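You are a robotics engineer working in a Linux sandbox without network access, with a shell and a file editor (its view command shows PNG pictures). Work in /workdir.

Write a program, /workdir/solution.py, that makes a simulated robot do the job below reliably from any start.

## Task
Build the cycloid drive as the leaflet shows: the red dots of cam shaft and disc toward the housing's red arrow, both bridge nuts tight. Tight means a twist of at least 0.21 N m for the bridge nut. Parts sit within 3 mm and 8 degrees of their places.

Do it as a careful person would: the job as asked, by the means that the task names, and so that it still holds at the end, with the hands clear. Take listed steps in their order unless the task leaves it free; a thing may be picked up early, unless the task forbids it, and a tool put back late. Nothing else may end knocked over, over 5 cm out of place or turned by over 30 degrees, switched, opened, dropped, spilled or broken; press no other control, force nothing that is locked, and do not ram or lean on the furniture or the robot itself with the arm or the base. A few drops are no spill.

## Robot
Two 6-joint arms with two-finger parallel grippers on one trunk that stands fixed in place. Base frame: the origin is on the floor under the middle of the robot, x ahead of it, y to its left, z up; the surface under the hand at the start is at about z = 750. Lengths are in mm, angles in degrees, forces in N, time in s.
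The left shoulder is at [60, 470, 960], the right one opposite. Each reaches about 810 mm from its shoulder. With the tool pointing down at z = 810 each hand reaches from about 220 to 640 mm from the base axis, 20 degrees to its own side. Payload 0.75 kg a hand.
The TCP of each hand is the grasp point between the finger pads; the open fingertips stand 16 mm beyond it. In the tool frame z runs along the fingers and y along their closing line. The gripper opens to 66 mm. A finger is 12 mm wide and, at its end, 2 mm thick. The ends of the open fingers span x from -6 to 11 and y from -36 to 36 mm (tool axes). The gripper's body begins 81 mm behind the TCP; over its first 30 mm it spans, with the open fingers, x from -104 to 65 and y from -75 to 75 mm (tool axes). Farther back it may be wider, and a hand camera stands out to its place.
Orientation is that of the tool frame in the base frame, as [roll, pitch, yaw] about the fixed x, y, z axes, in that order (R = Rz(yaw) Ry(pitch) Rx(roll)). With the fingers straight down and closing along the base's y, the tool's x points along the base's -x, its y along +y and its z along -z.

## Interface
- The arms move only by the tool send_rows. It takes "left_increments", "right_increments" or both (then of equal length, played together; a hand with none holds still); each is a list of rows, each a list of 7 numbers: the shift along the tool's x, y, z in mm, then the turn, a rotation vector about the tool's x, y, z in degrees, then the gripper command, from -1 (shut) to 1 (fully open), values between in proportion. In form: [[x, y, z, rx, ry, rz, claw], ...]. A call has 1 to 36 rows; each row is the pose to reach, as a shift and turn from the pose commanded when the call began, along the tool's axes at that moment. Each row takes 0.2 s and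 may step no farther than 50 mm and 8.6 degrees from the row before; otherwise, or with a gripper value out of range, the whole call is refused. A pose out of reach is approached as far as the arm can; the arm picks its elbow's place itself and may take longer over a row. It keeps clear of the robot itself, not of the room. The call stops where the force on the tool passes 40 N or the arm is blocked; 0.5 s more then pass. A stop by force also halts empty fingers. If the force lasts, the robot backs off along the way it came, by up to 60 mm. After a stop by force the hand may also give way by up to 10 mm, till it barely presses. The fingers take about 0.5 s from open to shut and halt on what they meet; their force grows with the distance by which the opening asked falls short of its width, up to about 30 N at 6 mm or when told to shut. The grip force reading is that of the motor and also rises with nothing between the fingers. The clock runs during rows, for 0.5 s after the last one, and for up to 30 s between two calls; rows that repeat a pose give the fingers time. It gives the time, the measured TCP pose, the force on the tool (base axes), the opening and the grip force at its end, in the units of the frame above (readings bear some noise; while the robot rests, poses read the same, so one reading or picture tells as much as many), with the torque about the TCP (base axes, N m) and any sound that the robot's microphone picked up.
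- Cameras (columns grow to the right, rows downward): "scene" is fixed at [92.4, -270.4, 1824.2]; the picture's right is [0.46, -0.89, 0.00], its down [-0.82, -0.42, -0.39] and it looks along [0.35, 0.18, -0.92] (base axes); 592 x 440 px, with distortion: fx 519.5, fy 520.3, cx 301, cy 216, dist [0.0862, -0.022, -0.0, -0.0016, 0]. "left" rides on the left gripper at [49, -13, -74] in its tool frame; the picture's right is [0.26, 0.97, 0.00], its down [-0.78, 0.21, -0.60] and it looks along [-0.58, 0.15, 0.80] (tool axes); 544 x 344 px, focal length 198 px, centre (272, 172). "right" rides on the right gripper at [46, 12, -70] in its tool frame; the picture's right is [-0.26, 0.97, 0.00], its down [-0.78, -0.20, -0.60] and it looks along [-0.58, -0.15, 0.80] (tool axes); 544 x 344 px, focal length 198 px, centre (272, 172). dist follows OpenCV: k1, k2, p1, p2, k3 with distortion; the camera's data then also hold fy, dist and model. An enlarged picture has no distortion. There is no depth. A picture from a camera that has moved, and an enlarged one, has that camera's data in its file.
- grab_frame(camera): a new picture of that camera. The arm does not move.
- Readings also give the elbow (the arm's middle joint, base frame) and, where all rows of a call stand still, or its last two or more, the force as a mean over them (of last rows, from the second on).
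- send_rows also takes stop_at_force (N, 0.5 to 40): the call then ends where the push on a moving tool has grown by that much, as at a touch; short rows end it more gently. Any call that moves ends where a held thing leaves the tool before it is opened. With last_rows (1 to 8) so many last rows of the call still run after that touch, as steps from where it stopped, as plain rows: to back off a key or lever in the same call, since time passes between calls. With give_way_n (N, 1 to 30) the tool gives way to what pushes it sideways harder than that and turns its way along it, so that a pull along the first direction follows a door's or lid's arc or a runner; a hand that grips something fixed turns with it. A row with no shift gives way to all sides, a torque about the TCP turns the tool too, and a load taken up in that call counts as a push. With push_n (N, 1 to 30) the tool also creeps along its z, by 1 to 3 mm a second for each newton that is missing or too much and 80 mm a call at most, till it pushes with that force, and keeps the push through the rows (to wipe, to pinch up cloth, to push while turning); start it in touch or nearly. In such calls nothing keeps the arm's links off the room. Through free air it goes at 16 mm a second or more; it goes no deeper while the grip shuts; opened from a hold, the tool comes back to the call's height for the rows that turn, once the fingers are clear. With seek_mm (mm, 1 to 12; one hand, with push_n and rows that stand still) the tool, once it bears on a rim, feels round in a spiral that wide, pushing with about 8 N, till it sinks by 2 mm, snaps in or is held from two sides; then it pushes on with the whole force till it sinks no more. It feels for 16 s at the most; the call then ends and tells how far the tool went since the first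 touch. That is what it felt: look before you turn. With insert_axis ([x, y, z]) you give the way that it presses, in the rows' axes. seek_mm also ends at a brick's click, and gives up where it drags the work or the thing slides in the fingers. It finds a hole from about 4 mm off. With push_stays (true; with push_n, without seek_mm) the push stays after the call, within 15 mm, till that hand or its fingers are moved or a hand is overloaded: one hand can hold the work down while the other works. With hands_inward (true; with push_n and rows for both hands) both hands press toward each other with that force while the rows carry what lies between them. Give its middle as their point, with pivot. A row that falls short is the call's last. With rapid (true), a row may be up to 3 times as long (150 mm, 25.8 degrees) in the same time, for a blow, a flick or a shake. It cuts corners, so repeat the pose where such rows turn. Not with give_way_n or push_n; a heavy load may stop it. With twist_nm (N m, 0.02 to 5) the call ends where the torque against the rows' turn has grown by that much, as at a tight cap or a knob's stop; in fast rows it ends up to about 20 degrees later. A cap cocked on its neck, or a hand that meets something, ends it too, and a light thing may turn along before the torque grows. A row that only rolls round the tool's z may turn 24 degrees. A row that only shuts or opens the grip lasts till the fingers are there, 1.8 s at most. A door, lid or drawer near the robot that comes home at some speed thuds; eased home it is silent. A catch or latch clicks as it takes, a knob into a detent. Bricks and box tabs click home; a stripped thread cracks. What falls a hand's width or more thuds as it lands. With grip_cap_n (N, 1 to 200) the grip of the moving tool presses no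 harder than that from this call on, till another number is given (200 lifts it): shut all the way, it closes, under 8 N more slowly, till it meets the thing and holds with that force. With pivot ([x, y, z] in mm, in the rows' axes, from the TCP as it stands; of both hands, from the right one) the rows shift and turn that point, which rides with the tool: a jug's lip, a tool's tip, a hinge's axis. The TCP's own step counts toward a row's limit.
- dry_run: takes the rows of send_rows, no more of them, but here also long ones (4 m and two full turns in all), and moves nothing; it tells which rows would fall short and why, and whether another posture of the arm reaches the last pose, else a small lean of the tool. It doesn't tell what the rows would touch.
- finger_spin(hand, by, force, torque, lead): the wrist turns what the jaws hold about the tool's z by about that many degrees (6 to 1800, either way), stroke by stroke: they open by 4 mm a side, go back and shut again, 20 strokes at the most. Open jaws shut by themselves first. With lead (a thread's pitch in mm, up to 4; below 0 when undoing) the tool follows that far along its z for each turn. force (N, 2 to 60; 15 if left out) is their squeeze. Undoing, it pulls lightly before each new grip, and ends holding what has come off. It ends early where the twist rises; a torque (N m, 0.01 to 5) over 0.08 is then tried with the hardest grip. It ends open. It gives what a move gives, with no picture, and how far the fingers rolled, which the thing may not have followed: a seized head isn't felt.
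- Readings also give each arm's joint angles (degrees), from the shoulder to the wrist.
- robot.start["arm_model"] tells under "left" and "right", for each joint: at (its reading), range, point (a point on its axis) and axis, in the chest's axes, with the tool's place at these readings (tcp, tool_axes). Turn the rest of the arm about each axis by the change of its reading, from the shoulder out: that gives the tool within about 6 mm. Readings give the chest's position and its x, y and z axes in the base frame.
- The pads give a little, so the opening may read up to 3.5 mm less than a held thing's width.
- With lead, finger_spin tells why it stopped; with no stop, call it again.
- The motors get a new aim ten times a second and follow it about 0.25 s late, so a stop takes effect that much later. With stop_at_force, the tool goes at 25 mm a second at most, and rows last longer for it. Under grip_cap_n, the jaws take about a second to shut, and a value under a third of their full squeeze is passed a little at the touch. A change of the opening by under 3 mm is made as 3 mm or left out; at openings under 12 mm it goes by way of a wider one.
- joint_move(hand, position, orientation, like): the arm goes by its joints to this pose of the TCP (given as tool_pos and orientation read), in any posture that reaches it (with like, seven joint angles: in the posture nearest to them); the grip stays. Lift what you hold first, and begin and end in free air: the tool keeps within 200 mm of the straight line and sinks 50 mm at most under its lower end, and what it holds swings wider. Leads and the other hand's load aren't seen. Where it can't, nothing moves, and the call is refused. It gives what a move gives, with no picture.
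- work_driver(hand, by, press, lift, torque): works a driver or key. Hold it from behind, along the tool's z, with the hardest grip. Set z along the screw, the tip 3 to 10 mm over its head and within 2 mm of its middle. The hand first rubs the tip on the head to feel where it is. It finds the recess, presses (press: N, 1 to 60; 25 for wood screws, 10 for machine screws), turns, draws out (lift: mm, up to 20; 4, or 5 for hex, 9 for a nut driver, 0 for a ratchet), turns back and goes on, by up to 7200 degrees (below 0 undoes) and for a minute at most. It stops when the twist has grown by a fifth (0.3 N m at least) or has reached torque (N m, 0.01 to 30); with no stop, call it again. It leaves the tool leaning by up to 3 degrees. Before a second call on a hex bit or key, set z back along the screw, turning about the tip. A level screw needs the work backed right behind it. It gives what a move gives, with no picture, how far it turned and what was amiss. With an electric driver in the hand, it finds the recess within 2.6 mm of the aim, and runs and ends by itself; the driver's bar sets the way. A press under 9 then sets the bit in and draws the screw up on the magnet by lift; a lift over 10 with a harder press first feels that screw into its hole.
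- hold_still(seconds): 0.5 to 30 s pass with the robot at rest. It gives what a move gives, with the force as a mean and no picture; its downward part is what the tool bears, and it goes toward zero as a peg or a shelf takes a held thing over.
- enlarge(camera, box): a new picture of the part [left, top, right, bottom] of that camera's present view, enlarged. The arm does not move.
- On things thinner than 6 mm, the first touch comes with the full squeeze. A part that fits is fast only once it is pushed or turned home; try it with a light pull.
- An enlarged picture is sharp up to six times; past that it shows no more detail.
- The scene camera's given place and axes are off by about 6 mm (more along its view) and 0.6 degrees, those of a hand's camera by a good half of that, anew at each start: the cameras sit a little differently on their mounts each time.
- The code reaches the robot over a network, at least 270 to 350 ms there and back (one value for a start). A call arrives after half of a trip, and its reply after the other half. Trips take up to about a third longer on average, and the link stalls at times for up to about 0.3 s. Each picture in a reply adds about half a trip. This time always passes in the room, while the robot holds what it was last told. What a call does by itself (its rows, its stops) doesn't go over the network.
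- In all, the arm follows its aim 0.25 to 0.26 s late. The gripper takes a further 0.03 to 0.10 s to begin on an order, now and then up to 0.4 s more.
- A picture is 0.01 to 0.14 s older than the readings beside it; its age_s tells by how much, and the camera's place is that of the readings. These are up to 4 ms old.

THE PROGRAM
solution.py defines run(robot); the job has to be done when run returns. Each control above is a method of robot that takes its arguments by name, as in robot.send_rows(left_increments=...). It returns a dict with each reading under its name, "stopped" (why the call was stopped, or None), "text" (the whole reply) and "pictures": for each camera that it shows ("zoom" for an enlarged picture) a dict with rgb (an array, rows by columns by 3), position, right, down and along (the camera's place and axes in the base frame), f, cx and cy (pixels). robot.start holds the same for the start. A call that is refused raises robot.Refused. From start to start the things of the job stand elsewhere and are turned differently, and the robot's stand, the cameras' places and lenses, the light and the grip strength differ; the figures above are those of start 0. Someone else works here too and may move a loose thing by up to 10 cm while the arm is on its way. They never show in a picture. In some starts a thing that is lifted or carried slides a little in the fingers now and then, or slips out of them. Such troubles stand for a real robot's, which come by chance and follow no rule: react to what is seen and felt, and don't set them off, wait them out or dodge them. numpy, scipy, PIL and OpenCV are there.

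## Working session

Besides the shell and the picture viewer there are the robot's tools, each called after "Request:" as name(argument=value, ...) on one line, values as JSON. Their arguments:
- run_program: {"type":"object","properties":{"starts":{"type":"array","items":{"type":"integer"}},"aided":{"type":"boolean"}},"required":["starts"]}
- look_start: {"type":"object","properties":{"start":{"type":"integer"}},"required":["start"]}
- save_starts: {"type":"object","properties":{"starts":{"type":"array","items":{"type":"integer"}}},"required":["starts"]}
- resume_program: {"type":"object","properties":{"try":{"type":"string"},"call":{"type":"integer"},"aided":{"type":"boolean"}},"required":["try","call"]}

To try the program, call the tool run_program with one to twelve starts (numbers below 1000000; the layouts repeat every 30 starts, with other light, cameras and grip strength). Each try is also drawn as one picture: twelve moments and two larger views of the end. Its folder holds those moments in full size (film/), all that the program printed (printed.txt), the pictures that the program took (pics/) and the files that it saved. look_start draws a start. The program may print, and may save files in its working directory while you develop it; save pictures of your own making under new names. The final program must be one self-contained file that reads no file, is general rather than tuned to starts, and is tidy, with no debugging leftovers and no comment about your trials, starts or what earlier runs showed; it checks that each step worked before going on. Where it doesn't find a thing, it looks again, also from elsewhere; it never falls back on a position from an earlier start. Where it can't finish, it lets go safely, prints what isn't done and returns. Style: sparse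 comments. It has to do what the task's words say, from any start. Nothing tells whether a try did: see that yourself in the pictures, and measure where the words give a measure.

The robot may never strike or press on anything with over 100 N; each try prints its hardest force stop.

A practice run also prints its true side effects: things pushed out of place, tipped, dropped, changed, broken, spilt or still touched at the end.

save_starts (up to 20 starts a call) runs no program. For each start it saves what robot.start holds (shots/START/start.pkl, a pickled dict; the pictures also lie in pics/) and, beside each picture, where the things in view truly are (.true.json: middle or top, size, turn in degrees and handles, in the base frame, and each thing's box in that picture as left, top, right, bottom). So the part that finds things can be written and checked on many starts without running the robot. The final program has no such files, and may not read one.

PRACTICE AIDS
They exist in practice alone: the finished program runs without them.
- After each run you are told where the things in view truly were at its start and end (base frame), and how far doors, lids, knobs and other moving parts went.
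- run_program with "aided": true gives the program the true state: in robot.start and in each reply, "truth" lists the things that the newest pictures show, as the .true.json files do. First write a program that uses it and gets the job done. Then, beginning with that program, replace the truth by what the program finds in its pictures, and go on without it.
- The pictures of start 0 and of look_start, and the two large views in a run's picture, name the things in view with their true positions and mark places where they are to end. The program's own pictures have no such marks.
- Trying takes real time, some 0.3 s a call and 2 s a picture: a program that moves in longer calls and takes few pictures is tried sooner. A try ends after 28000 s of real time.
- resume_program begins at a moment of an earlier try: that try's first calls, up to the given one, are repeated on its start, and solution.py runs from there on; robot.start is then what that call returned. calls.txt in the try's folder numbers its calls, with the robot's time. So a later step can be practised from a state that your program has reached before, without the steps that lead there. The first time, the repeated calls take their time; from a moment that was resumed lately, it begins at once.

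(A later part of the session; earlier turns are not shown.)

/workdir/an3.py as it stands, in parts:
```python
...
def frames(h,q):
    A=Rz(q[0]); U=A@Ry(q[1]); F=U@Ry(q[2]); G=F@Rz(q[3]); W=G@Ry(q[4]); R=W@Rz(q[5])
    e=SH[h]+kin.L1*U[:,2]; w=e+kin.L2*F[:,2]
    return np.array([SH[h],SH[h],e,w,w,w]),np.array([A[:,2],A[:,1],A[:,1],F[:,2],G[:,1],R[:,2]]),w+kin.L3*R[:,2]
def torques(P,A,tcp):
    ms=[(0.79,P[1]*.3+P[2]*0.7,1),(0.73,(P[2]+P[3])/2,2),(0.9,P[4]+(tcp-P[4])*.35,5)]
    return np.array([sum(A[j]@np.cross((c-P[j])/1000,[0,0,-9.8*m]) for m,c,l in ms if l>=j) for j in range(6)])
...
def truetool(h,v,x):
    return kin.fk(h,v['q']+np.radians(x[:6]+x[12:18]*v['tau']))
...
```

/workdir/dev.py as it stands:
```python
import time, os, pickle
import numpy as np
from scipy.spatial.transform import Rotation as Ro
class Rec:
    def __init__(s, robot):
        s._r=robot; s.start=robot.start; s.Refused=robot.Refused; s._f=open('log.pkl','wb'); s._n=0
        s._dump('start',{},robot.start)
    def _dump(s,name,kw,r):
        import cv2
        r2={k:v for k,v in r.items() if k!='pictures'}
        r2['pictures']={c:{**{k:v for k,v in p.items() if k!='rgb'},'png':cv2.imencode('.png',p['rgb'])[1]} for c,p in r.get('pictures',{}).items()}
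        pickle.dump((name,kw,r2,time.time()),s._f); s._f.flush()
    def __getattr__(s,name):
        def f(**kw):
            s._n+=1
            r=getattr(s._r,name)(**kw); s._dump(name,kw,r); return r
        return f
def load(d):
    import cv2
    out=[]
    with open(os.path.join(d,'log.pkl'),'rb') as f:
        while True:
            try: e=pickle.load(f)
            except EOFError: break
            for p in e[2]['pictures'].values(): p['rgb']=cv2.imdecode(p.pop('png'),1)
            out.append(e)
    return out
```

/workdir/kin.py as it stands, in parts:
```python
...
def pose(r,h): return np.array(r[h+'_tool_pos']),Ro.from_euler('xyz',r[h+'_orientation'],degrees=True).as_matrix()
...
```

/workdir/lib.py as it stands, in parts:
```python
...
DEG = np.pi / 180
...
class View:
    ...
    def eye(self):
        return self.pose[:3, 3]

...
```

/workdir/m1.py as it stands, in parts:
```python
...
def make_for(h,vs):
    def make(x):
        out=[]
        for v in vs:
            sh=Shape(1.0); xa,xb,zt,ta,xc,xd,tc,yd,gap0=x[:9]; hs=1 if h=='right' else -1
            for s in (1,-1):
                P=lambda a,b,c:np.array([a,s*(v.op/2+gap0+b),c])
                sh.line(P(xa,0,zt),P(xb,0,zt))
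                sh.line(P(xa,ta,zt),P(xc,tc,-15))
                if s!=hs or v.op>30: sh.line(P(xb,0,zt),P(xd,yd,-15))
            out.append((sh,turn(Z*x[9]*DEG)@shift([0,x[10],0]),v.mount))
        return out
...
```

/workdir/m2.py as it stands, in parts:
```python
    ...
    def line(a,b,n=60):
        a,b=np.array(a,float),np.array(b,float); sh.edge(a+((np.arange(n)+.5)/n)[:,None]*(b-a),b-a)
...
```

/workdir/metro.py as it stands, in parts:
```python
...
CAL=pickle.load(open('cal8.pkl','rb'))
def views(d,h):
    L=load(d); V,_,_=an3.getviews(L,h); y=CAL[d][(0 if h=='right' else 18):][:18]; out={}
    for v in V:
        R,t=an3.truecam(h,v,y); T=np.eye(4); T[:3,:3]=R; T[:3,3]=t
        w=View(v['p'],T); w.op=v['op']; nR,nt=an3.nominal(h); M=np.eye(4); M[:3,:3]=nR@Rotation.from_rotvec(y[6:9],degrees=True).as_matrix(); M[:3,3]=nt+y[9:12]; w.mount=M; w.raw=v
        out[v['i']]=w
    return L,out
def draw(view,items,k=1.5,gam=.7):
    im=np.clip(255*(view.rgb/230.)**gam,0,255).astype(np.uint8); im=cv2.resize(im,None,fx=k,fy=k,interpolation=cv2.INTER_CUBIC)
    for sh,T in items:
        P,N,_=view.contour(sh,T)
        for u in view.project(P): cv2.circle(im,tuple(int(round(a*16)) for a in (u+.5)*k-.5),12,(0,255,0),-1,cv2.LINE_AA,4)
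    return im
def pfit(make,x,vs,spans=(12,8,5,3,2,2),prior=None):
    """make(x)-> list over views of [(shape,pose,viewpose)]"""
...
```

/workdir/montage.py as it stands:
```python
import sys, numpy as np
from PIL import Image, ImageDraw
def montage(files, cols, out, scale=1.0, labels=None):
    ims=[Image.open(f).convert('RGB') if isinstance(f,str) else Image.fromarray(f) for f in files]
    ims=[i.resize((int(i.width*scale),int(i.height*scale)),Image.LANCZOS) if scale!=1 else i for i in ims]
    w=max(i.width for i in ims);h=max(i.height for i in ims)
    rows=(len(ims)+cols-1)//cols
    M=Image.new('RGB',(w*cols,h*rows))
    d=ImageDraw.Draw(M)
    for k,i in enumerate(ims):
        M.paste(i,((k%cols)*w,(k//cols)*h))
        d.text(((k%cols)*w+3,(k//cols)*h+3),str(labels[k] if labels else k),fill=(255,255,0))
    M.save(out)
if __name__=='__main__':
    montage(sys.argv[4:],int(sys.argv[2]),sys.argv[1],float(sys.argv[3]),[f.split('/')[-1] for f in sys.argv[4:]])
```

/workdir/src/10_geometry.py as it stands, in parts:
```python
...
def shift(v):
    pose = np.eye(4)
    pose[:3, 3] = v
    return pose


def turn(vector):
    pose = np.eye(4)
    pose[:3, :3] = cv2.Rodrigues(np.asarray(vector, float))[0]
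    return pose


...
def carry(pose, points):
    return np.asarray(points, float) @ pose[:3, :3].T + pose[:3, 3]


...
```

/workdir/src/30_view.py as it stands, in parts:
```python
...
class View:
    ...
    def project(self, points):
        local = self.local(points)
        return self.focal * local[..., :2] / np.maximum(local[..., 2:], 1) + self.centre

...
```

View /workdir/v/a.png

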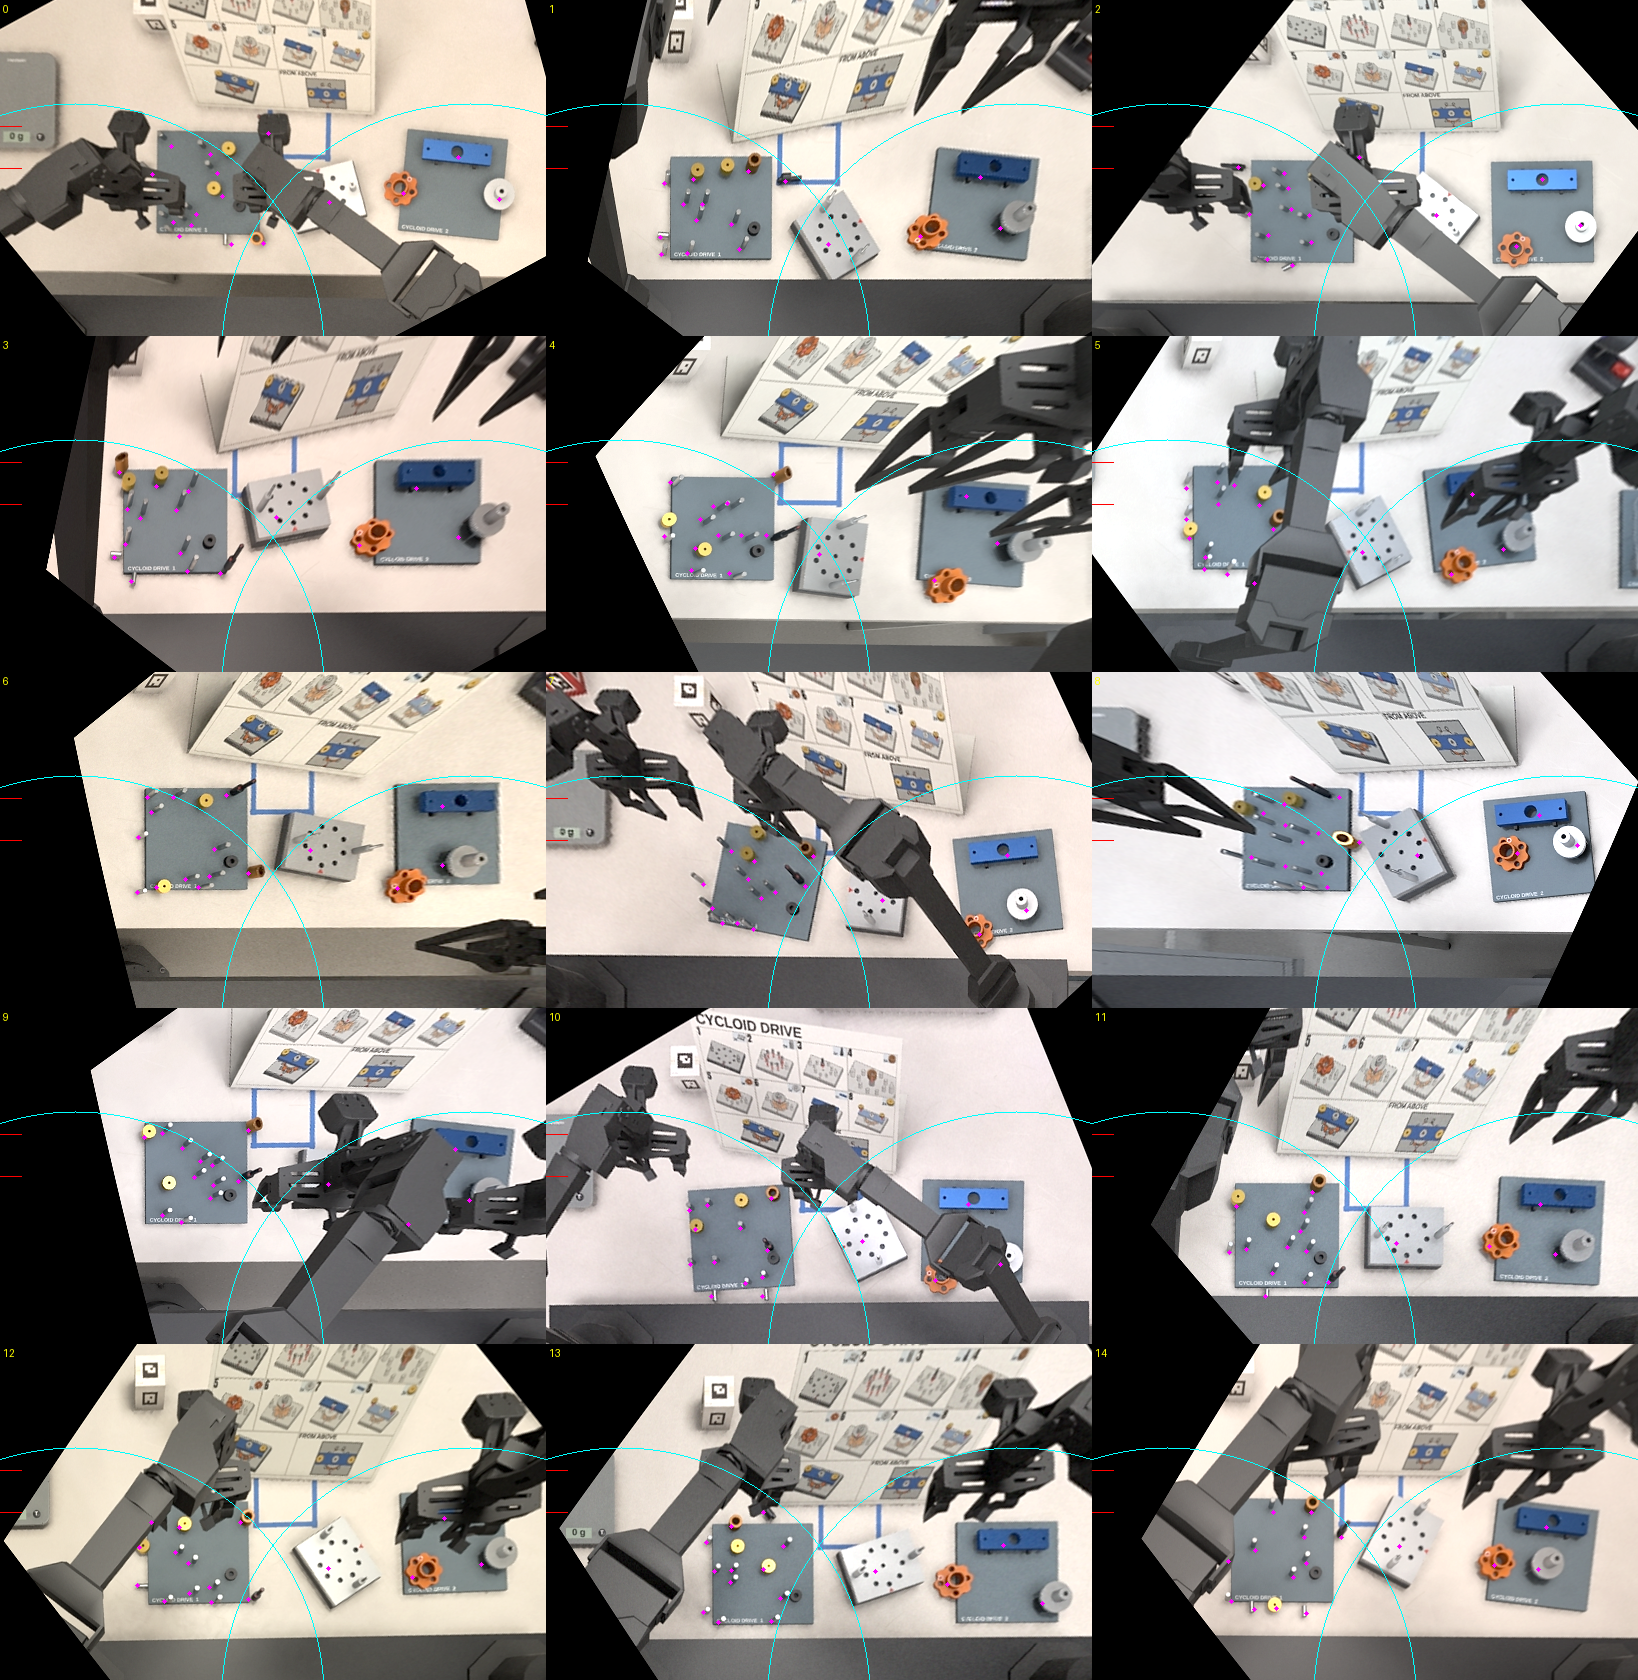

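View /workdir/v/b.png

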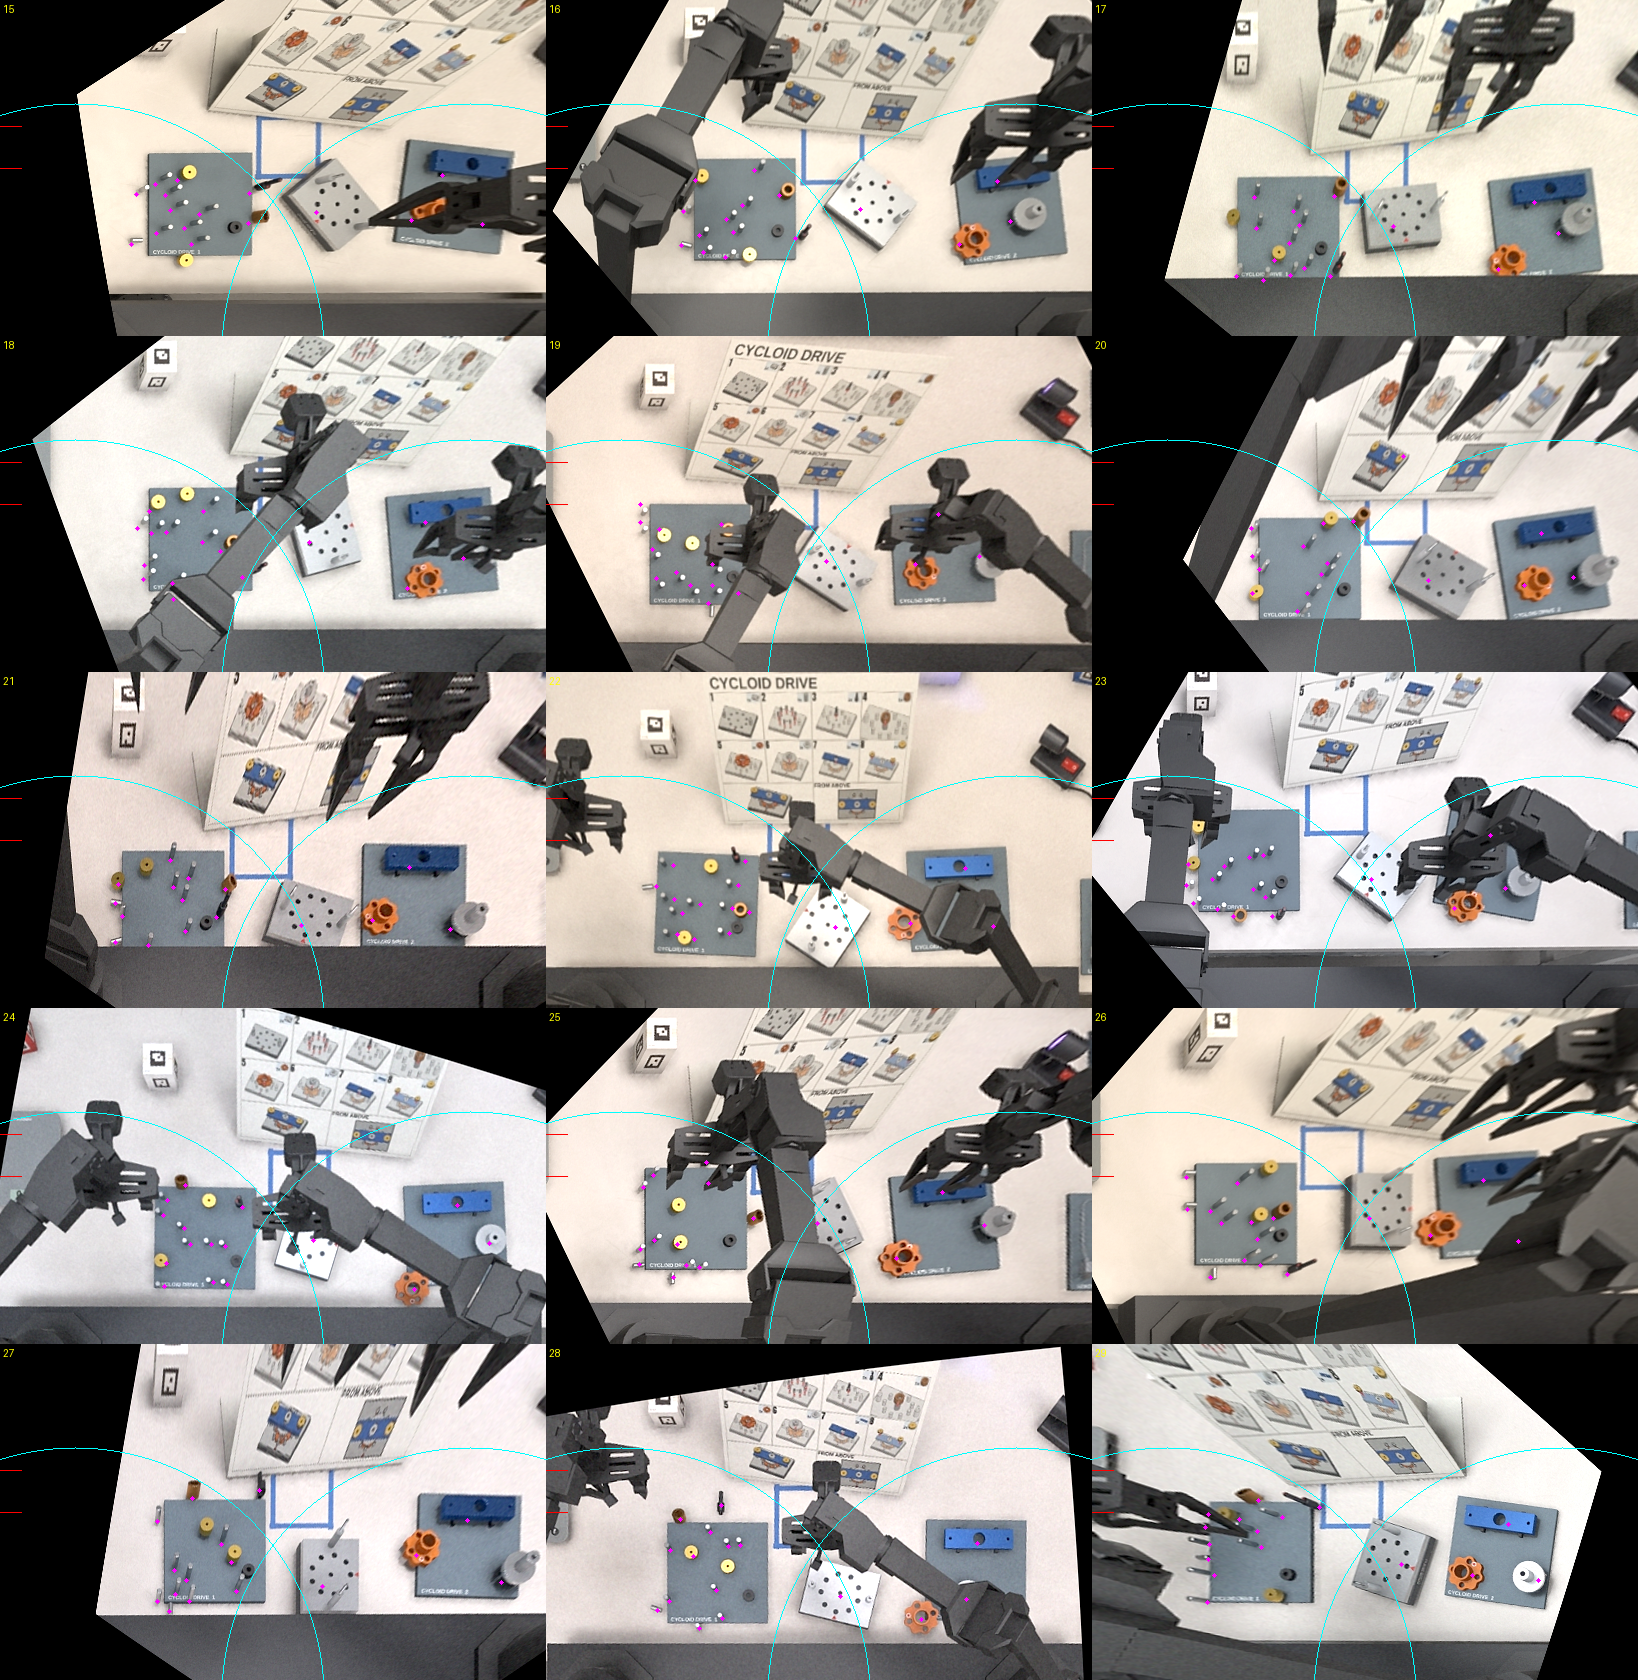

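```bash
cd /workdir && cat > sh1.py <<'E'
from metro import *
ims=[];lab=[]
d='runs/008_start1'
L,V=views(d,'right'); import kin
y=CAL[d][18:36]
for i in range(204,223,3):
    v=V[i]; r=L[i+1][2]; p,R=kin.pose(r,'left'); q=kin.ik('left',p,R); P,A,tcp=an3.frames('left',q)
    p,R=an3.truetool('left',dict(q=q,tau=an3.torques(P,A,tcp)),y); T=np.eye(4); T[:3,:3]=R; T[:3,3]=p
    im=np.uint8(255*np.clip(v.rgb/200,0,1)**.5).copy()
    def ln(a,b,c): u=v.project(carry(T,[a,b])); cv2.line(im,tuple(u[0].astype(int).tolist()),tuple(u[1].astype(int).tolist()),c,1,cv2.LINE_AA)
    for z in (-81,-111,-141,-171,-200):
        C=[(-104,-75,z),(65,-75,z),(65,75,z),(-104,75,z)]
        if z>-120:
            for k in range(4): ln(C[k],C[(k+1)%4],(0,255,0))
        ln((-150,0,z),(100,0,z),(255,255,0))
    ln((0,0,16),(0,0,-200),(255,0,0))
    ims.append(im); lab.append(i)
ims.append(np.uint8(255*np.clip(L[38][2]['pictures']['right']['rgb']/200,0,1)**.5))
ims.append(np.uint8(255*np.clip(L[54][2]['pictures']['right']['rgb']/200,0,1)**.5))
montage(ims,3,'v/a.png',1)
for d in CAL: print(CAL[d][:18],CAL[d][18:36],sep='\n')
E
python3 sh1.py
```

```text
[-0.6   0.15 -0.88  0.48  0.76 -0.01 -0.25  0.01 -0.28  4.61 -1.92 -0.14  0.   -0.01  0.16  0.02 -0.13  0.  ]
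[-0.52 -0.31 -0.72 -0.32 -1.88  0.02  0.   -1.27  1.16  5.76 -1.13 -4.06  0.    0.    0.21  0.48  0.1   0.  ]
[-0.82 -0.92 -0.3   3.53 -0.35  0.02  0.34 -0.67  1.32  0.82  1.3  -5.32  0.    0.02  0.19  0.34 -0.55  0.  ]
[-0.02 -0.27 -0.45 -0.03  0.96  0.02 -0.24 -0.71  1.42  6.31  2.99 -7.13  0.    0.02  0.03  0.37  0.2   0.  ]
```

View /workdir/v/a.png

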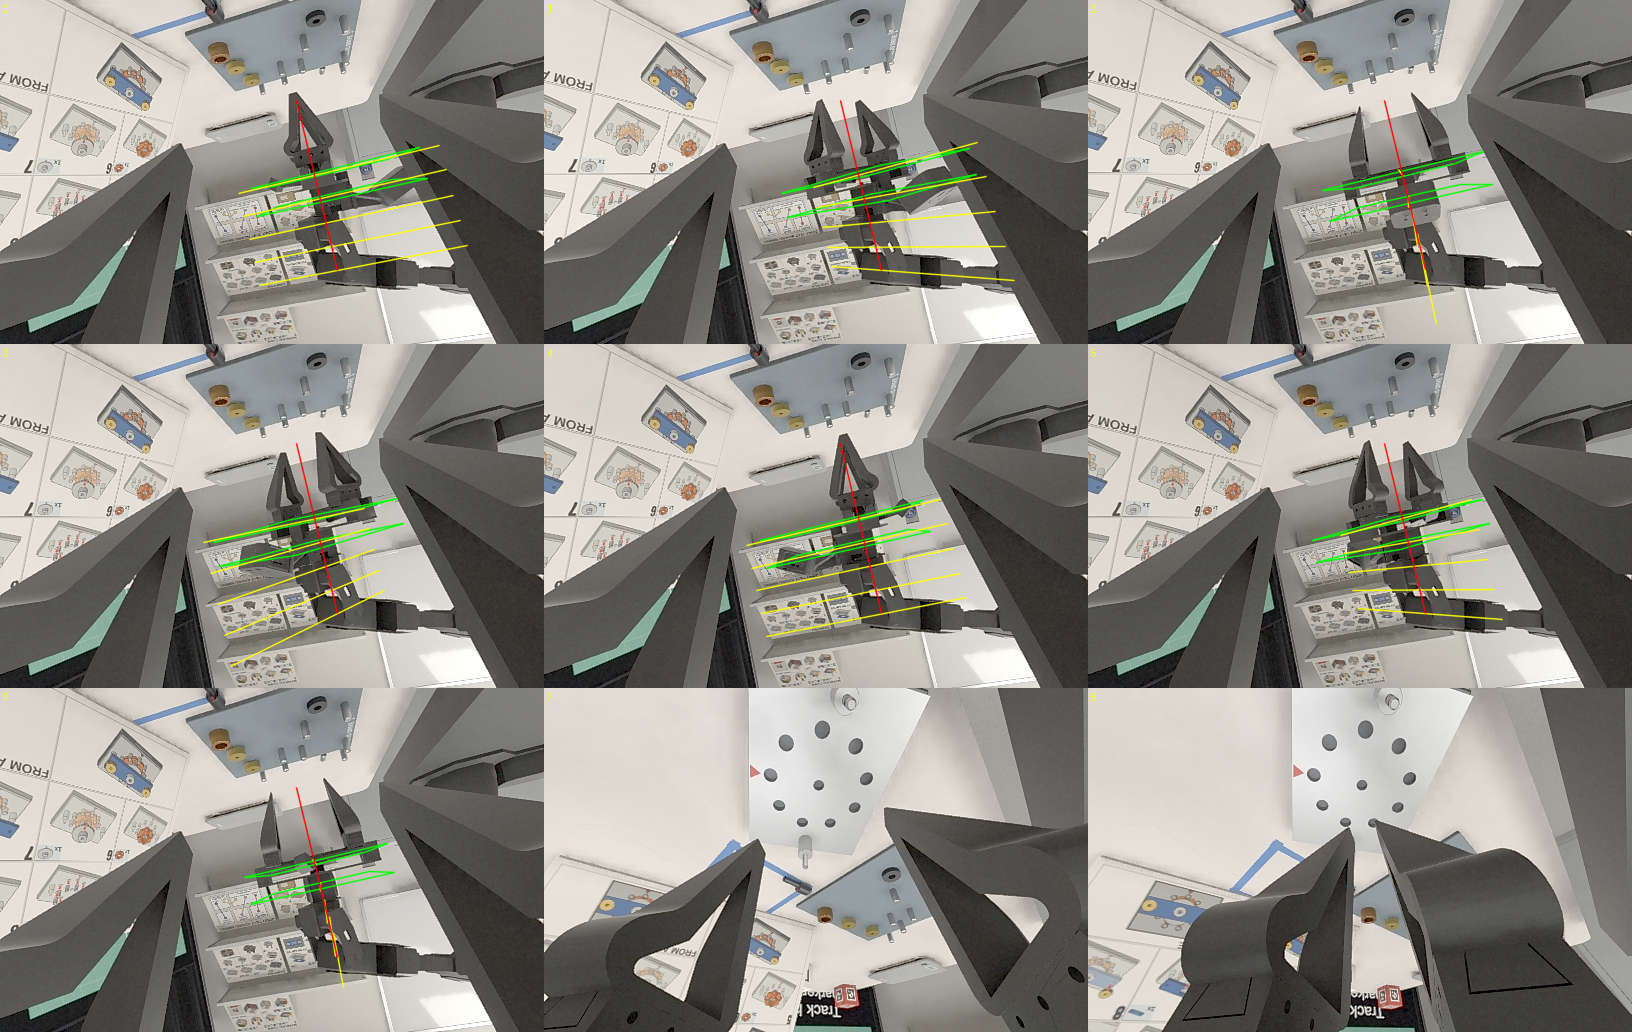

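```bash
cd /workdir && cat > f1.py <<'E'
import pickle,numpy as np
np.set_printoptions(precision=2,suppress=True,linewidth=170)
sg=np.array([1,-1,1,1,-1,1])
for s in (0,5):
  d=pickle.load(open(f'runs/007_start{s}/fr.pkl','rb')); q0=d[0][3]
  for e in d[:38]: print(e[1],'\t',np.degrees(e[4]-q0)*sg,'\t',np.degrees(e[3]-e[4])*sg)
from dev import load
L=load('runs/008_start1'); print({k:v for k,v in L[4][2]['pictures']['zoom'].items() if k!='rgb'}); print({k:v for k,v in L[3][2].items() if k not in('truth',)})
E
python3 f1.py
```

```text
jm 	 [ 0.01 -0.15  0.17  0.    0.02  0.11] 	 [-0.01  0.15 -0.17 -0.   -0.02 -0.11]
0.25 	 [ 0.08 -0.2   0.33  0.    0.13  0.18] 	 [ 0.17  0.45 -0.08  0.25  0.12  0.07]
0.5 	 [ 0.46 -0.17  0.4   0.22  0.18  0.48] 	 [0.04 0.67 0.1  0.28 0.32 0.02]
0.75 	 [ 0.62 -0.19  0.73  0.76  0.63  0.63] 	 [ 0.13  0.94  0.02 -0.01  0.12  0.12]
1 	 [ 0.94 -0.23  0.66  0.76  0.5   0.95] 	 [0.06 1.23 0.34 0.24 0.5  0.05]
1.25 	 [ 1.1  -0.2   1.28  1.09  1.29  0.97] 	 [ 0.15  1.45 -0.03  0.16 -0.04  0.28]
1.5 	 [ 1.29 -0.21  1.43  1.43  1.28  1.54] 	 [ 0.21  1.71  0.07  0.07  0.22 -0.04]
2 	 [ 2.06 -0.02  1.91  1.54  1.68  2.16] 	 [-0.06  2.02  0.09  0.46  0.32 -0.16]
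2.5 	 [2.49 0.36 2.23 2.29 1.97 2.58] 	 [ 0.01  2.14  0.27  0.21  0.53 -0.08]
3 	 [3.05 1.1  3.02 2.68 2.78 3.05] 	 [-0.05  1.9  -0.02  0.32  0.22 -0.05]
2.75 	 [3.02 1.13 3.04 2.79 2.77 2.97] 	 [-0.27  1.62 -0.29 -0.04 -0.02 -0.22]
2.5 	 [2.64 1.17 3.07 2.81 2.54 2.59] 	 [-0.14  1.33 -0.57 -0.31 -0.04 -0.09]
2.25 	 [2.37 1.2  2.87 2.27 2.18 2.36] 	 [-0.12  1.05 -0.62 -0.02  0.07 -0.11]
2 	 [2.05 1.15 2.73 2.26 2.08 2.25] 	 [-0.05  0.85 -0.73 -0.26 -0.08 -0.25]
1.75 	 [1.93 1.19 2.64 1.83 2.01 1.8 ] 	 [-0.18  0.56 -0.89 -0.08 -0.26 -0.05]
1.5 	 [1.75 1.14 2.53 1.51 1.84 1.75] 	 [-0.25  0.36 -1.03 -0.01 -0.34 -0.25]
1.25 	 [1.41 1.14 2.49 1.29 1.68 1.4 ] 	 [-0.16  0.11 -1.24 -0.04 -0.43 -0.15]
1 	 [1.06 0.81 1.9  1.2  0.91 1.21] 	 [-0.06  0.19 -0.9  -0.2   0.09 -0.21]
0.5 	 [0.65 0.27 1.26 0.44 0.59 0.59] 	 [-0.15  0.23 -0.76  0.06 -0.09 -0.09]
0 	 [-0.02 -0.31  0.77  0.22  0.18 -0.  ] 	 [ 0.02  0.31 -0.77 -0.22 -0.18  0.  ]
-1 	 [-0.82 -1.23 -0.12 -1.   -0.68 -0.77] 	 [-0.18  0.23 -0.88  0.   -0.32 -0.23]
-1 	 [-0.83 -1.26 -0.2  -1.   -0.73 -0.77] 	 [-0.17  0.26 -0.8   0.   -0.27 -0.23]
-1 	 [-0.84 -1.3  -0.27 -1.   -0.75 -0.78] 	 [-0.16  0.3  -0.73  0.   -0.25 -0.22]
-1 	 [-0.84 -1.32 -0.32 -1.   -0.79 -0.78] 	 [-0.16  0.32 -0.68  0.   -0.21 -0.22]
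-1 	 [-0.86 -1.33 -0.34 -1.   -0.8  -0.81] 	 [-0.14  0.33 -0.66  0.   -0.2  -0.19]
2 	 [ 2.17 -0.46  0.96  1.86  1.19  1.95] 	 [-0.17  2.46  1.04  0.14  0.81  0.05]
2 	 [ 2.17 -0.42  1.    1.86  1.19  1.95] 	 [-0.17  2.42  1.    0.14  0.81  0.05]
2 	 [ 2.12 -0.39  1.02  1.96  1.18  1.86] 	 [-0.12  2.39  0.98  0.04  0.82  0.14]
2 	 [ 2.12 -0.36  1.05  1.96  1.18  1.86] 	 [-0.12  2.36  0.95  0.04  0.82  0.14]
1 	 [ 1.32 -0.33  1.02  1.    0.68  1.44] 	 [-0.32  1.33 -0.02  0.    0.32 -0.44]
1 	 [ 1.32 -0.32  1.01  1.    0.65  1.44] 	 [-0.32  1.32 -0.01  0.    0.35 -0.44]
1 	 [ 1.31 -0.32  0.98  1.    0.63  1.44] 	 [-0.31  1.32  0.02  0.    0.37 -0.44]
-3 	 [-2.89 -3.47 -2.51 -2.71 -3.2  -2.83] 	 [-0.11  0.47 -0.49 -0.29  0.2  -0.17]
-2 	 [-1.9  -3.53 -1.92 -2.32 -2.1  -2.03] 	 [-0.1   1.53 -0.08  0.32  0.1   0.03]
-2 	 [-1.89 -3.51 -1.9  -2.31 -2.11 -2.02] 	 [-0.11  1.51 -0.1   0.31  0.11  0.02]
3 	 [2.96 1.15 3.1  2.79 2.89 2.61] 	 [ 0.04  1.85 -0.1   0.21  0.11  0.39]
2 	 [1.9  1.13 3.03 2.27 2.38 1.88] 	 [ 0.1   0.87 -1.03 -0.27 -0.38  0.12]
2 	 [1.89 1.17 3.06 2.27 2.47 1.87] 	 [ 0.11  0.83 -1.06 -0.27 -0.47  0.13]
jm 	 [ 0.1  -2.28 -0.42 -0.2  -0.64  0.47] 	 [-0.1   2.28  0.42  0.2   0.64 -0.47]
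0.25 	 [ 0.25 -1.81  0.22 -0.2  -0.07  0.42] 	 [ 0.    2.06  0.03  0.45  0.32 -0.17]
0.5 	 [ 0.28 -1.44  0.56  0.34  0.4   0.36] 	 [ 0.22  1.94 -0.06  0.16  0.1   0.14]
0.75 	 [ 0.7  -1.43  0.51  0.34  0.34  0.57] 	 [0.05 2.18 0.24 0.41 0.41 0.18]
1 	 [ 0.73 -1.01  1.12  0.9   0.94  0.99] 	 [ 0.27  2.01 -0.12  0.1   0.06  0.01]
1.25 	 [ 1.17 -0.82  1.36  0.9   1.    1.32] 	 [ 0.08  2.07 -0.11  0.35  0.25 -0.07]
1.5 	 [ 1.24 -0.48  1.59  1.33  1.31  1.42] 	 [ 0.26  1.98 -0.09  0.17  0.19  0.08]
2 	 [1.8  0.2  2.16 1.87 1.62 1.66] 	 [ 0.2   1.8  -0.16  0.13  0.38  0.34]
2.5 	 [2.36 0.56 2.51 2.28 2.15 2.55] 	 [ 0.14  1.94 -0.01  0.22  0.35 -0.05]
3 	 [2.77 1.01 2.94 2.8  2.58 2.83] 	 [0.23 1.99 0.06 0.2  0.42 0.17]
2.75 	 [2.78 1.1  3.05 2.8  2.7  2.74] 	 [-0.03  1.65 -0.3  -0.05  0.05  0.01]
2.5 	 [2.67 1.1  2.99 2.47 2.61 2.76] 	 [-0.17  1.4  -0.49  0.03 -0.11 -0.26]
2.25 	 [2.36 1.09 2.96 2.26 2.48 2.64] 	 [-0.11  1.16 -0.71 -0.01 -0.23 -0.39]
2 	 [2.01 1.15 3.02 2.16 2.45 1.84] 	 [-0.01  0.85 -1.02 -0.16 -0.45  0.16]
1.75 	 [1.83 1.11 2.57 1.84 1.62 1.71] 	 [-0.08  0.64 -0.82 -0.09  0.13  0.04]
1.5 	 [1.68 1.13 2.59 1.62 1.71 1.54] 	 [-0.18  0.37 -1.09 -0.12 -0.21 -0.04]
1.25 	 [1.26 1.05 2.4  1.51 1.68 1.16] 	 [-0.01  0.2  -1.15 -0.26 -0.43  0.09]
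1 	 [1.02 0.47 1.54 0.98 0.79 1.04] 	 [-0.02  0.53 -0.54  0.02  0.21 -0.04]
0.5 	 [0.46 0.14 1.36 0.44 0.82 0.49] 	 [ 0.04  0.36 -0.86  0.06 -0.32  0.01]
0 	 [ 0.16 -0.3   0.94 -0.1   0.35  0.4 ] 	 [-0.16  0.3  -0.94  0.1  -0.35 -0.4 ]
-1 	 [-1.23 -1.26  0.02 -0.59 -0.61 -1.22] 	 [ 0.23  0.26 -1.02 -0.41 -0.39  0.22]
-1 	 [-1.23 -1.31 -0.08 -0.59 -0.66 -1.22] 	 [ 0.23  0.31 -0.92 -0.41 -0.34  0.22]
-1 	 [-1.23 -1.33 -0.13 -0.59 -0.68 -1.22] 	 [ 0.23  0.33 -0.87 -0.41 -0.32  0.22]
-1 	 [-1.25 -1.35 -0.18 -0.59 -0.71 -1.24] 	 [ 0.25  0.35 -0.82 -0.41 -0.29  0.24]
-1 	 [-1.25 -1.45 -0.3  -0.59 -0.74 -1.24] 	 [ 0.25  0.45 -0.7  -0.41 -0.26  0.24]
2 	 [ 2.03 -0.15  1.42  1.85  1.44  1.8 ] 	 [-0.03  2.15  0.58  0.15  0.56  0.2 ]
2 	 [ 2.02 -0.13  1.44  1.85  1.44  1.79] 	 [-0.02  2.13  0.56  0.15  0.56  0.21]
2 	 [ 2.02 -0.1   1.48  1.85  1.44  1.79] 	 [-0.02  2.1   0.52  0.15  0.56  0.21]
2 	 [ 2.02 -0.08  1.46  1.85  1.41  1.8 ] 	 [-0.02  2.08  0.54  0.15  0.59  0.2 ]
1 	 [ 1.   -0.04  1.39  1.21  0.85  0.94] 	 [ 0.    1.04 -0.39 -0.21  0.15  0.06]
1 	 [ 0.99 -0.06  1.33  1.1   0.81  0.87] 	 [ 0.01  1.06 -0.33 -0.1   0.19  0.13]
1 	 [ 0.98 -0.06  1.3   1.1   0.77  0.86] 	 [ 0.02  1.06 -0.3  -0.1   0.23  0.14]
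-3 	 [-3.1  -3.56 -2.65 -2.73 -3.14 -3.13] 	 [ 0.1   0.56 -0.35 -0.27  0.14  0.13]
-2 	 [-2.11 -3.51 -1.83 -2.02 -2.13 -2.43] 	 [ 0.11  1.51 -0.17  0.02  0.13  0.43]
-2 	 [-2.1  -3.49 -1.81 -2.02 -2.13 -2.42] 	 [ 0.1   1.49 -0.19  0.02  0.13  0.42]
3 	 [3.09 0.91 2.41 2.68 2.25 3.01] 	 [-0.09  2.09  0.59  0.32  0.75 -0.01]
2 	 [2.13 0.95 2.29 2.04 1.84 2.42] 	 [-0.13  1.05 -0.29 -0.04  0.16 -0.42]
2 	 [2.12 0.94 2.2  2.04 1.75 2.42] 	 [-0.12  1.06 -0.2  -0.04  0.25 -0.42]
{'position': array([285.7, -54.6, 957.8]), 'right': array([-0.71,  0.7 , -0.  ]), 'down': array([0.57, 0.58, 0.58]), 'along': array([ 0.41,  0.41, -0.81]), 'f': 366.1, 'cx': 273.9, 'cy': 318.3, 'age_s': 0.045}
{'stopped': None, 'text': "time_s: 8.2\nleft_tool_pos: [329.1, 400.1, 974.9]\nleft_orientation: [179.6, -1.2, 180.0]\nleft_ft_force: [3.5, -1.8, 0.6]\nleft_mean force: [4.51, -1.54, 0.59]\nleft_ft_torque: [0.06, 0.14, 0.01]\nleft_opening: 66.1\nleft_grasp_force: 0.0\nleft_joint angles: [14.6, -11.9, 0.0, 119.6, -0.1, 73.6, 14.6]\nleft_elbow: [57.0, 471.0, 1265.9]\nright_tool_pos: [320.4, -19.9, 882.9]\nright_orientation: [-180.0, -1.2, -120.1]\nright_ft_force: [-5.3, -8.8, -0.7]\nright_mean force: [-5.16, -8.52, -0.99]\nright_ft_torque: [0.21, -0.07, -0.05]\nright_opening: 66.1\nright_grasp_force: 0.0\nright_joint angles: [59.9, 38.6, 0.0, 65.8, 0.0, 76.8, 0.0]\nright_elbow: [176.9, -268.1, 1157.1]\nright joints allow a turn about the tool's z of: [170.0, -170.0]\nchest position: [-0.2, -0.0, 960.0]\nchest axes: [[1.0, 0.0, 0.0], [0.0, 1.0, 0.0], [0.0, 0.0, 1.0]]", 'time_s': 8.2, 'left_tool_pos': [329.1, 400.1, 974.9], 'left_orientation': [179.6, -1.2, 180.0], 'left_ft_force': [3.5, -1.8, 0.6], 'left_mean force': [4.51, -1.54, 0.59], 'left_ft_torque': [0.06, 0.14, 0.01], 'left_opening': 66.1, 'left_grasp_force':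 0.0, 'left_joint angles': [14.6, -11.9, 0.0, 119.6, -0.1, 73.6, 14.6], 'left_elbow': [57.0, 471.0, 1265.9], 'right_tool_pos': [320.4, -19.9, 882.9], 'right_orientation': [-180.0, -1.2, -120.1], 'right_ft_force': [-5.3, -8.8, -0.7], 'right_mean force': [-5.16, -8.52, -0.99], 'right_ft_torque': [0.21, -0.07, -0.05], 'right_opening': 66.1, 'right_grasp_force': 0.0, 'right_joint angles': [59.9, 38.6, 0.0, 65.8, 0.0, 76.8, 0.0], 'right_elbow': [176.9, -268.1, 1157.1], "right joints allow a turn about the tool's z of": [170.0, -170.0], 'chest position': [-0.2, -0.0, 960.0], 'chest axes': [[1.0, 0.0, 0.0], [0.0, 1.0, 0.0], [0.0, 0.0, 1.0]], 'pictures': {}}
```

```bash
cd /workdir && cat > m4.py <<'E'
from metro import *
sets=[]
for d in ('runs/008_start22','runs/008_start1'):
  for h,ids in (('right',[39,43,47,51,55]),('left',[133,137,141,145,149])):
    L,V=views(d,h); sets.append((h,[V[i] for i in ids]))
vs=[v for h,s in sets for v in s]
class FS(Shape):
    def spread(s,l): return (np.arange(30 if l>15 else 12)+.5)/(30 if l>15 else 12)
def make(x):
    out=[]; xa,xb,ta,xc,xd,tc,gap0,xe,zt=x[:9]
    for k,(h,ss) in enumerate(sets):
        m=x[9+6*k:15+6*k]; hs=1 if h=='right' else -1
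        for v in ss:
            sh=FS()
            for s in (1,-1):
                P=lambda a,b,c:np.array([a,s*(v.op/2+gap0+b),c])
                sh.line(P(xa,ta,zt),P(xc,tc,-15))
                sh.line(P(xa,0,zt),P(xe,0,-15))
                if s!=hs or v.op>35: sh.line(P(xb,0,zt),P(xd,0,-15)); sh.line(P(xa,0,zt),P(xb,0,zt))
            out.append((sh,np.eye(4),turn(m[3:]*DEG)@shift(m[:3])@v.mount))
    return out
x=np.r_[8.2,-1.7,1.8,14.6,-6.1,15.7,0,14.6,16,np.zeros(24)]
pm=[.3,.3,1.5,.1,.1,5]*4
x,r=pfit(make,x,vs,spans=(25,20,12,8,5,3),prior=[.001]*9+[3,3,3,.3,.3,5]*4); print(x[9:].reshape(4,6),r)
x[9:]=x[9:]
x1=x.copy()
def mk2(y): return make(y)
x,r=pfit(make,x,vs,spans=(5,3,2,2),prior=[9]*8+[.001]+[1,1,1.5,.1,.1,5]*4); print(x[:9],x[9:].reshape(4,6),r,sep='\n')
M=make(x); ims=[]
for k in (0,2,4,5,7,9,10,12,14,15,17,19): sh,T,C=M[k]; vs[k].pose=C; ims.append(draw(vs[k],[(sh,T)],1,.5))
montage(ims,3,'v/a.png')
E
python3 m4.py
```

```text
[[-0.08 -0.6   1.21  0.29 -0.48 -1.24]
 [-0.4   0.3   1.02 -0.29 -0.43 -2.16]
 [ 0.06  0.14 -1.39  0.32 -0.45  0.7 ]
 [ 0.83 -0.14 -1.37 -0.05 -0.52 -1.95]] 0.29415211996730795
[ 8.25 -1.62  1.59 14.55 -7.02 15.74  0.01 16.12 16.  ]
[[-0.06 -0.59  1.12  0.28 -0.48 -1.21]
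 [-0.41  0.27  0.97 -0.34 -0.41 -2.21]
 [ 0.05  0.14 -1.45  0.31 -0.44  0.7 ]
 [ 0.82 -0.18 -1.45 -0.12 -0.54 -2.03]]
0.27216995325434634
```

View /workdir/v/a.png

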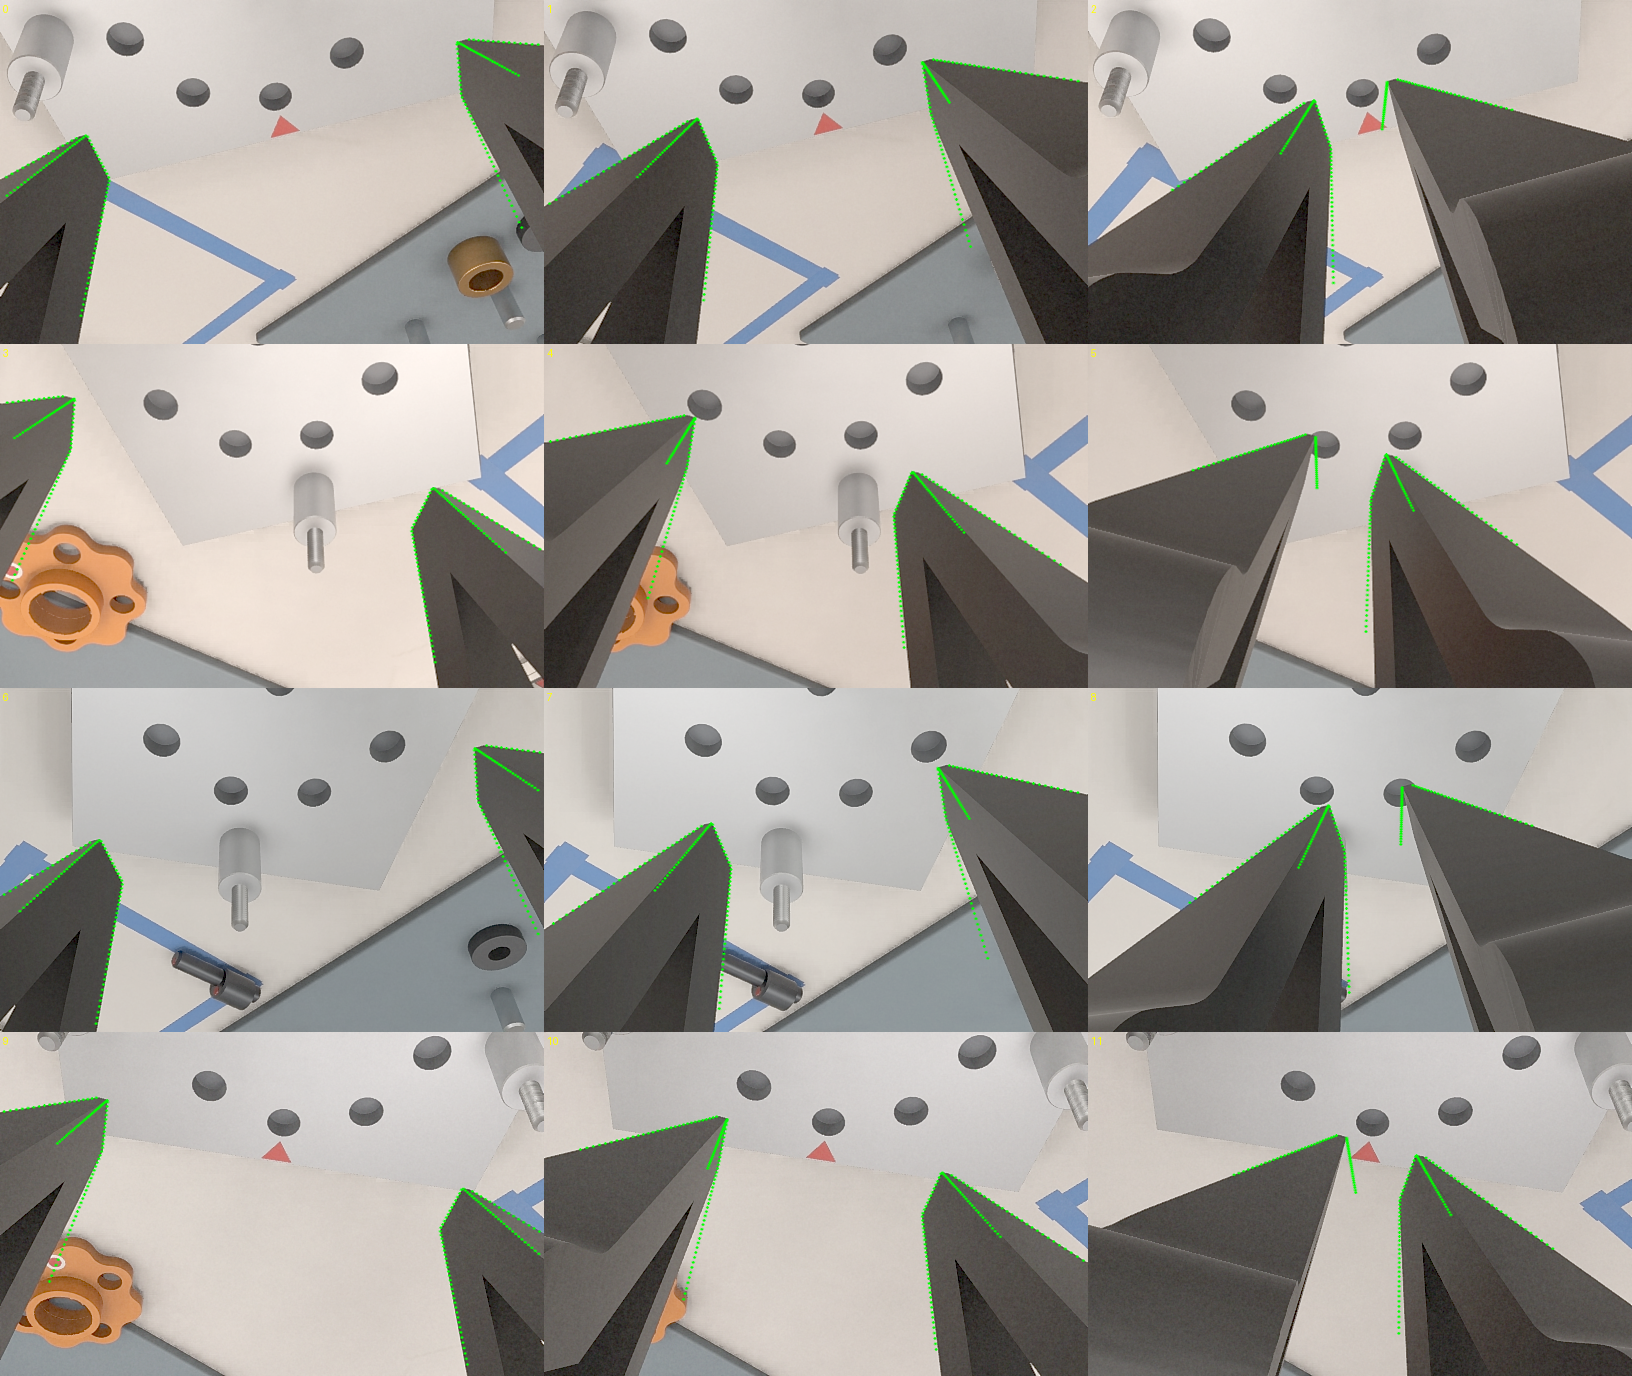

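```bash
cd /workdir && python3 - <<'E'
s=open('m4.py').read()
s=s.replace("xa,xb,ta,xc,xd,tc,gap0,xe,zt=x[:9]","xa,xb,ta,xc,xd,tc,gap0,xe,yd=x[:9]; zt=16").replace("P(xe,0,-15)","P(xe,yd,-15)").replace("P(xd,0,-15)","P(xd,yd,-15)")
s=s.replace("x=np.r_[8.2,-1.7,1.8,14.6,-6.1,15.7,0,14.6,16,","x=np.r_[8.2,-1.7,1.8,14.6,-7,15.7,0,15,1.5,").replace("spans=(5,3,2,2),prior=[9]*8+[.001]","spans=(8,6,5,3,2,2),prior=[9]*9").replace("[1,1,1.5,.1,.1,5]*4","[1,1,1.5,.05,.05,5]*4")
open('m4.py','w').write(s)
E
python3 m4.py
```

```text
[[-0.01 -0.75  1.08 -0.22 -0.45 -1.63]
 [-0.34  0.38  0.89 -0.06 -0.42 -1.95]
 [ 0.12  0.04 -1.51  0.01 -0.46  0.4 ]
 [ 0.91  0.22 -1.6   1.07 -0.07 -1.14]] 0.40549510545866385
[  8.33  -1.73   1.68  14.94 -12.35  14.92  -0.02  14.62   3.16]
[[-0.   -0.74  1.2  -0.23 -0.41 -1.53]
 [-0.32  0.46  0.97  0.2  -0.34 -1.84]
 [ 0.13 -0.02 -1.45 -0.18 -0.36  0.38]
 [ 0.95 -0.06 -1.56  0.49 -0.25 -1.68]]
0.15320464765962943
```

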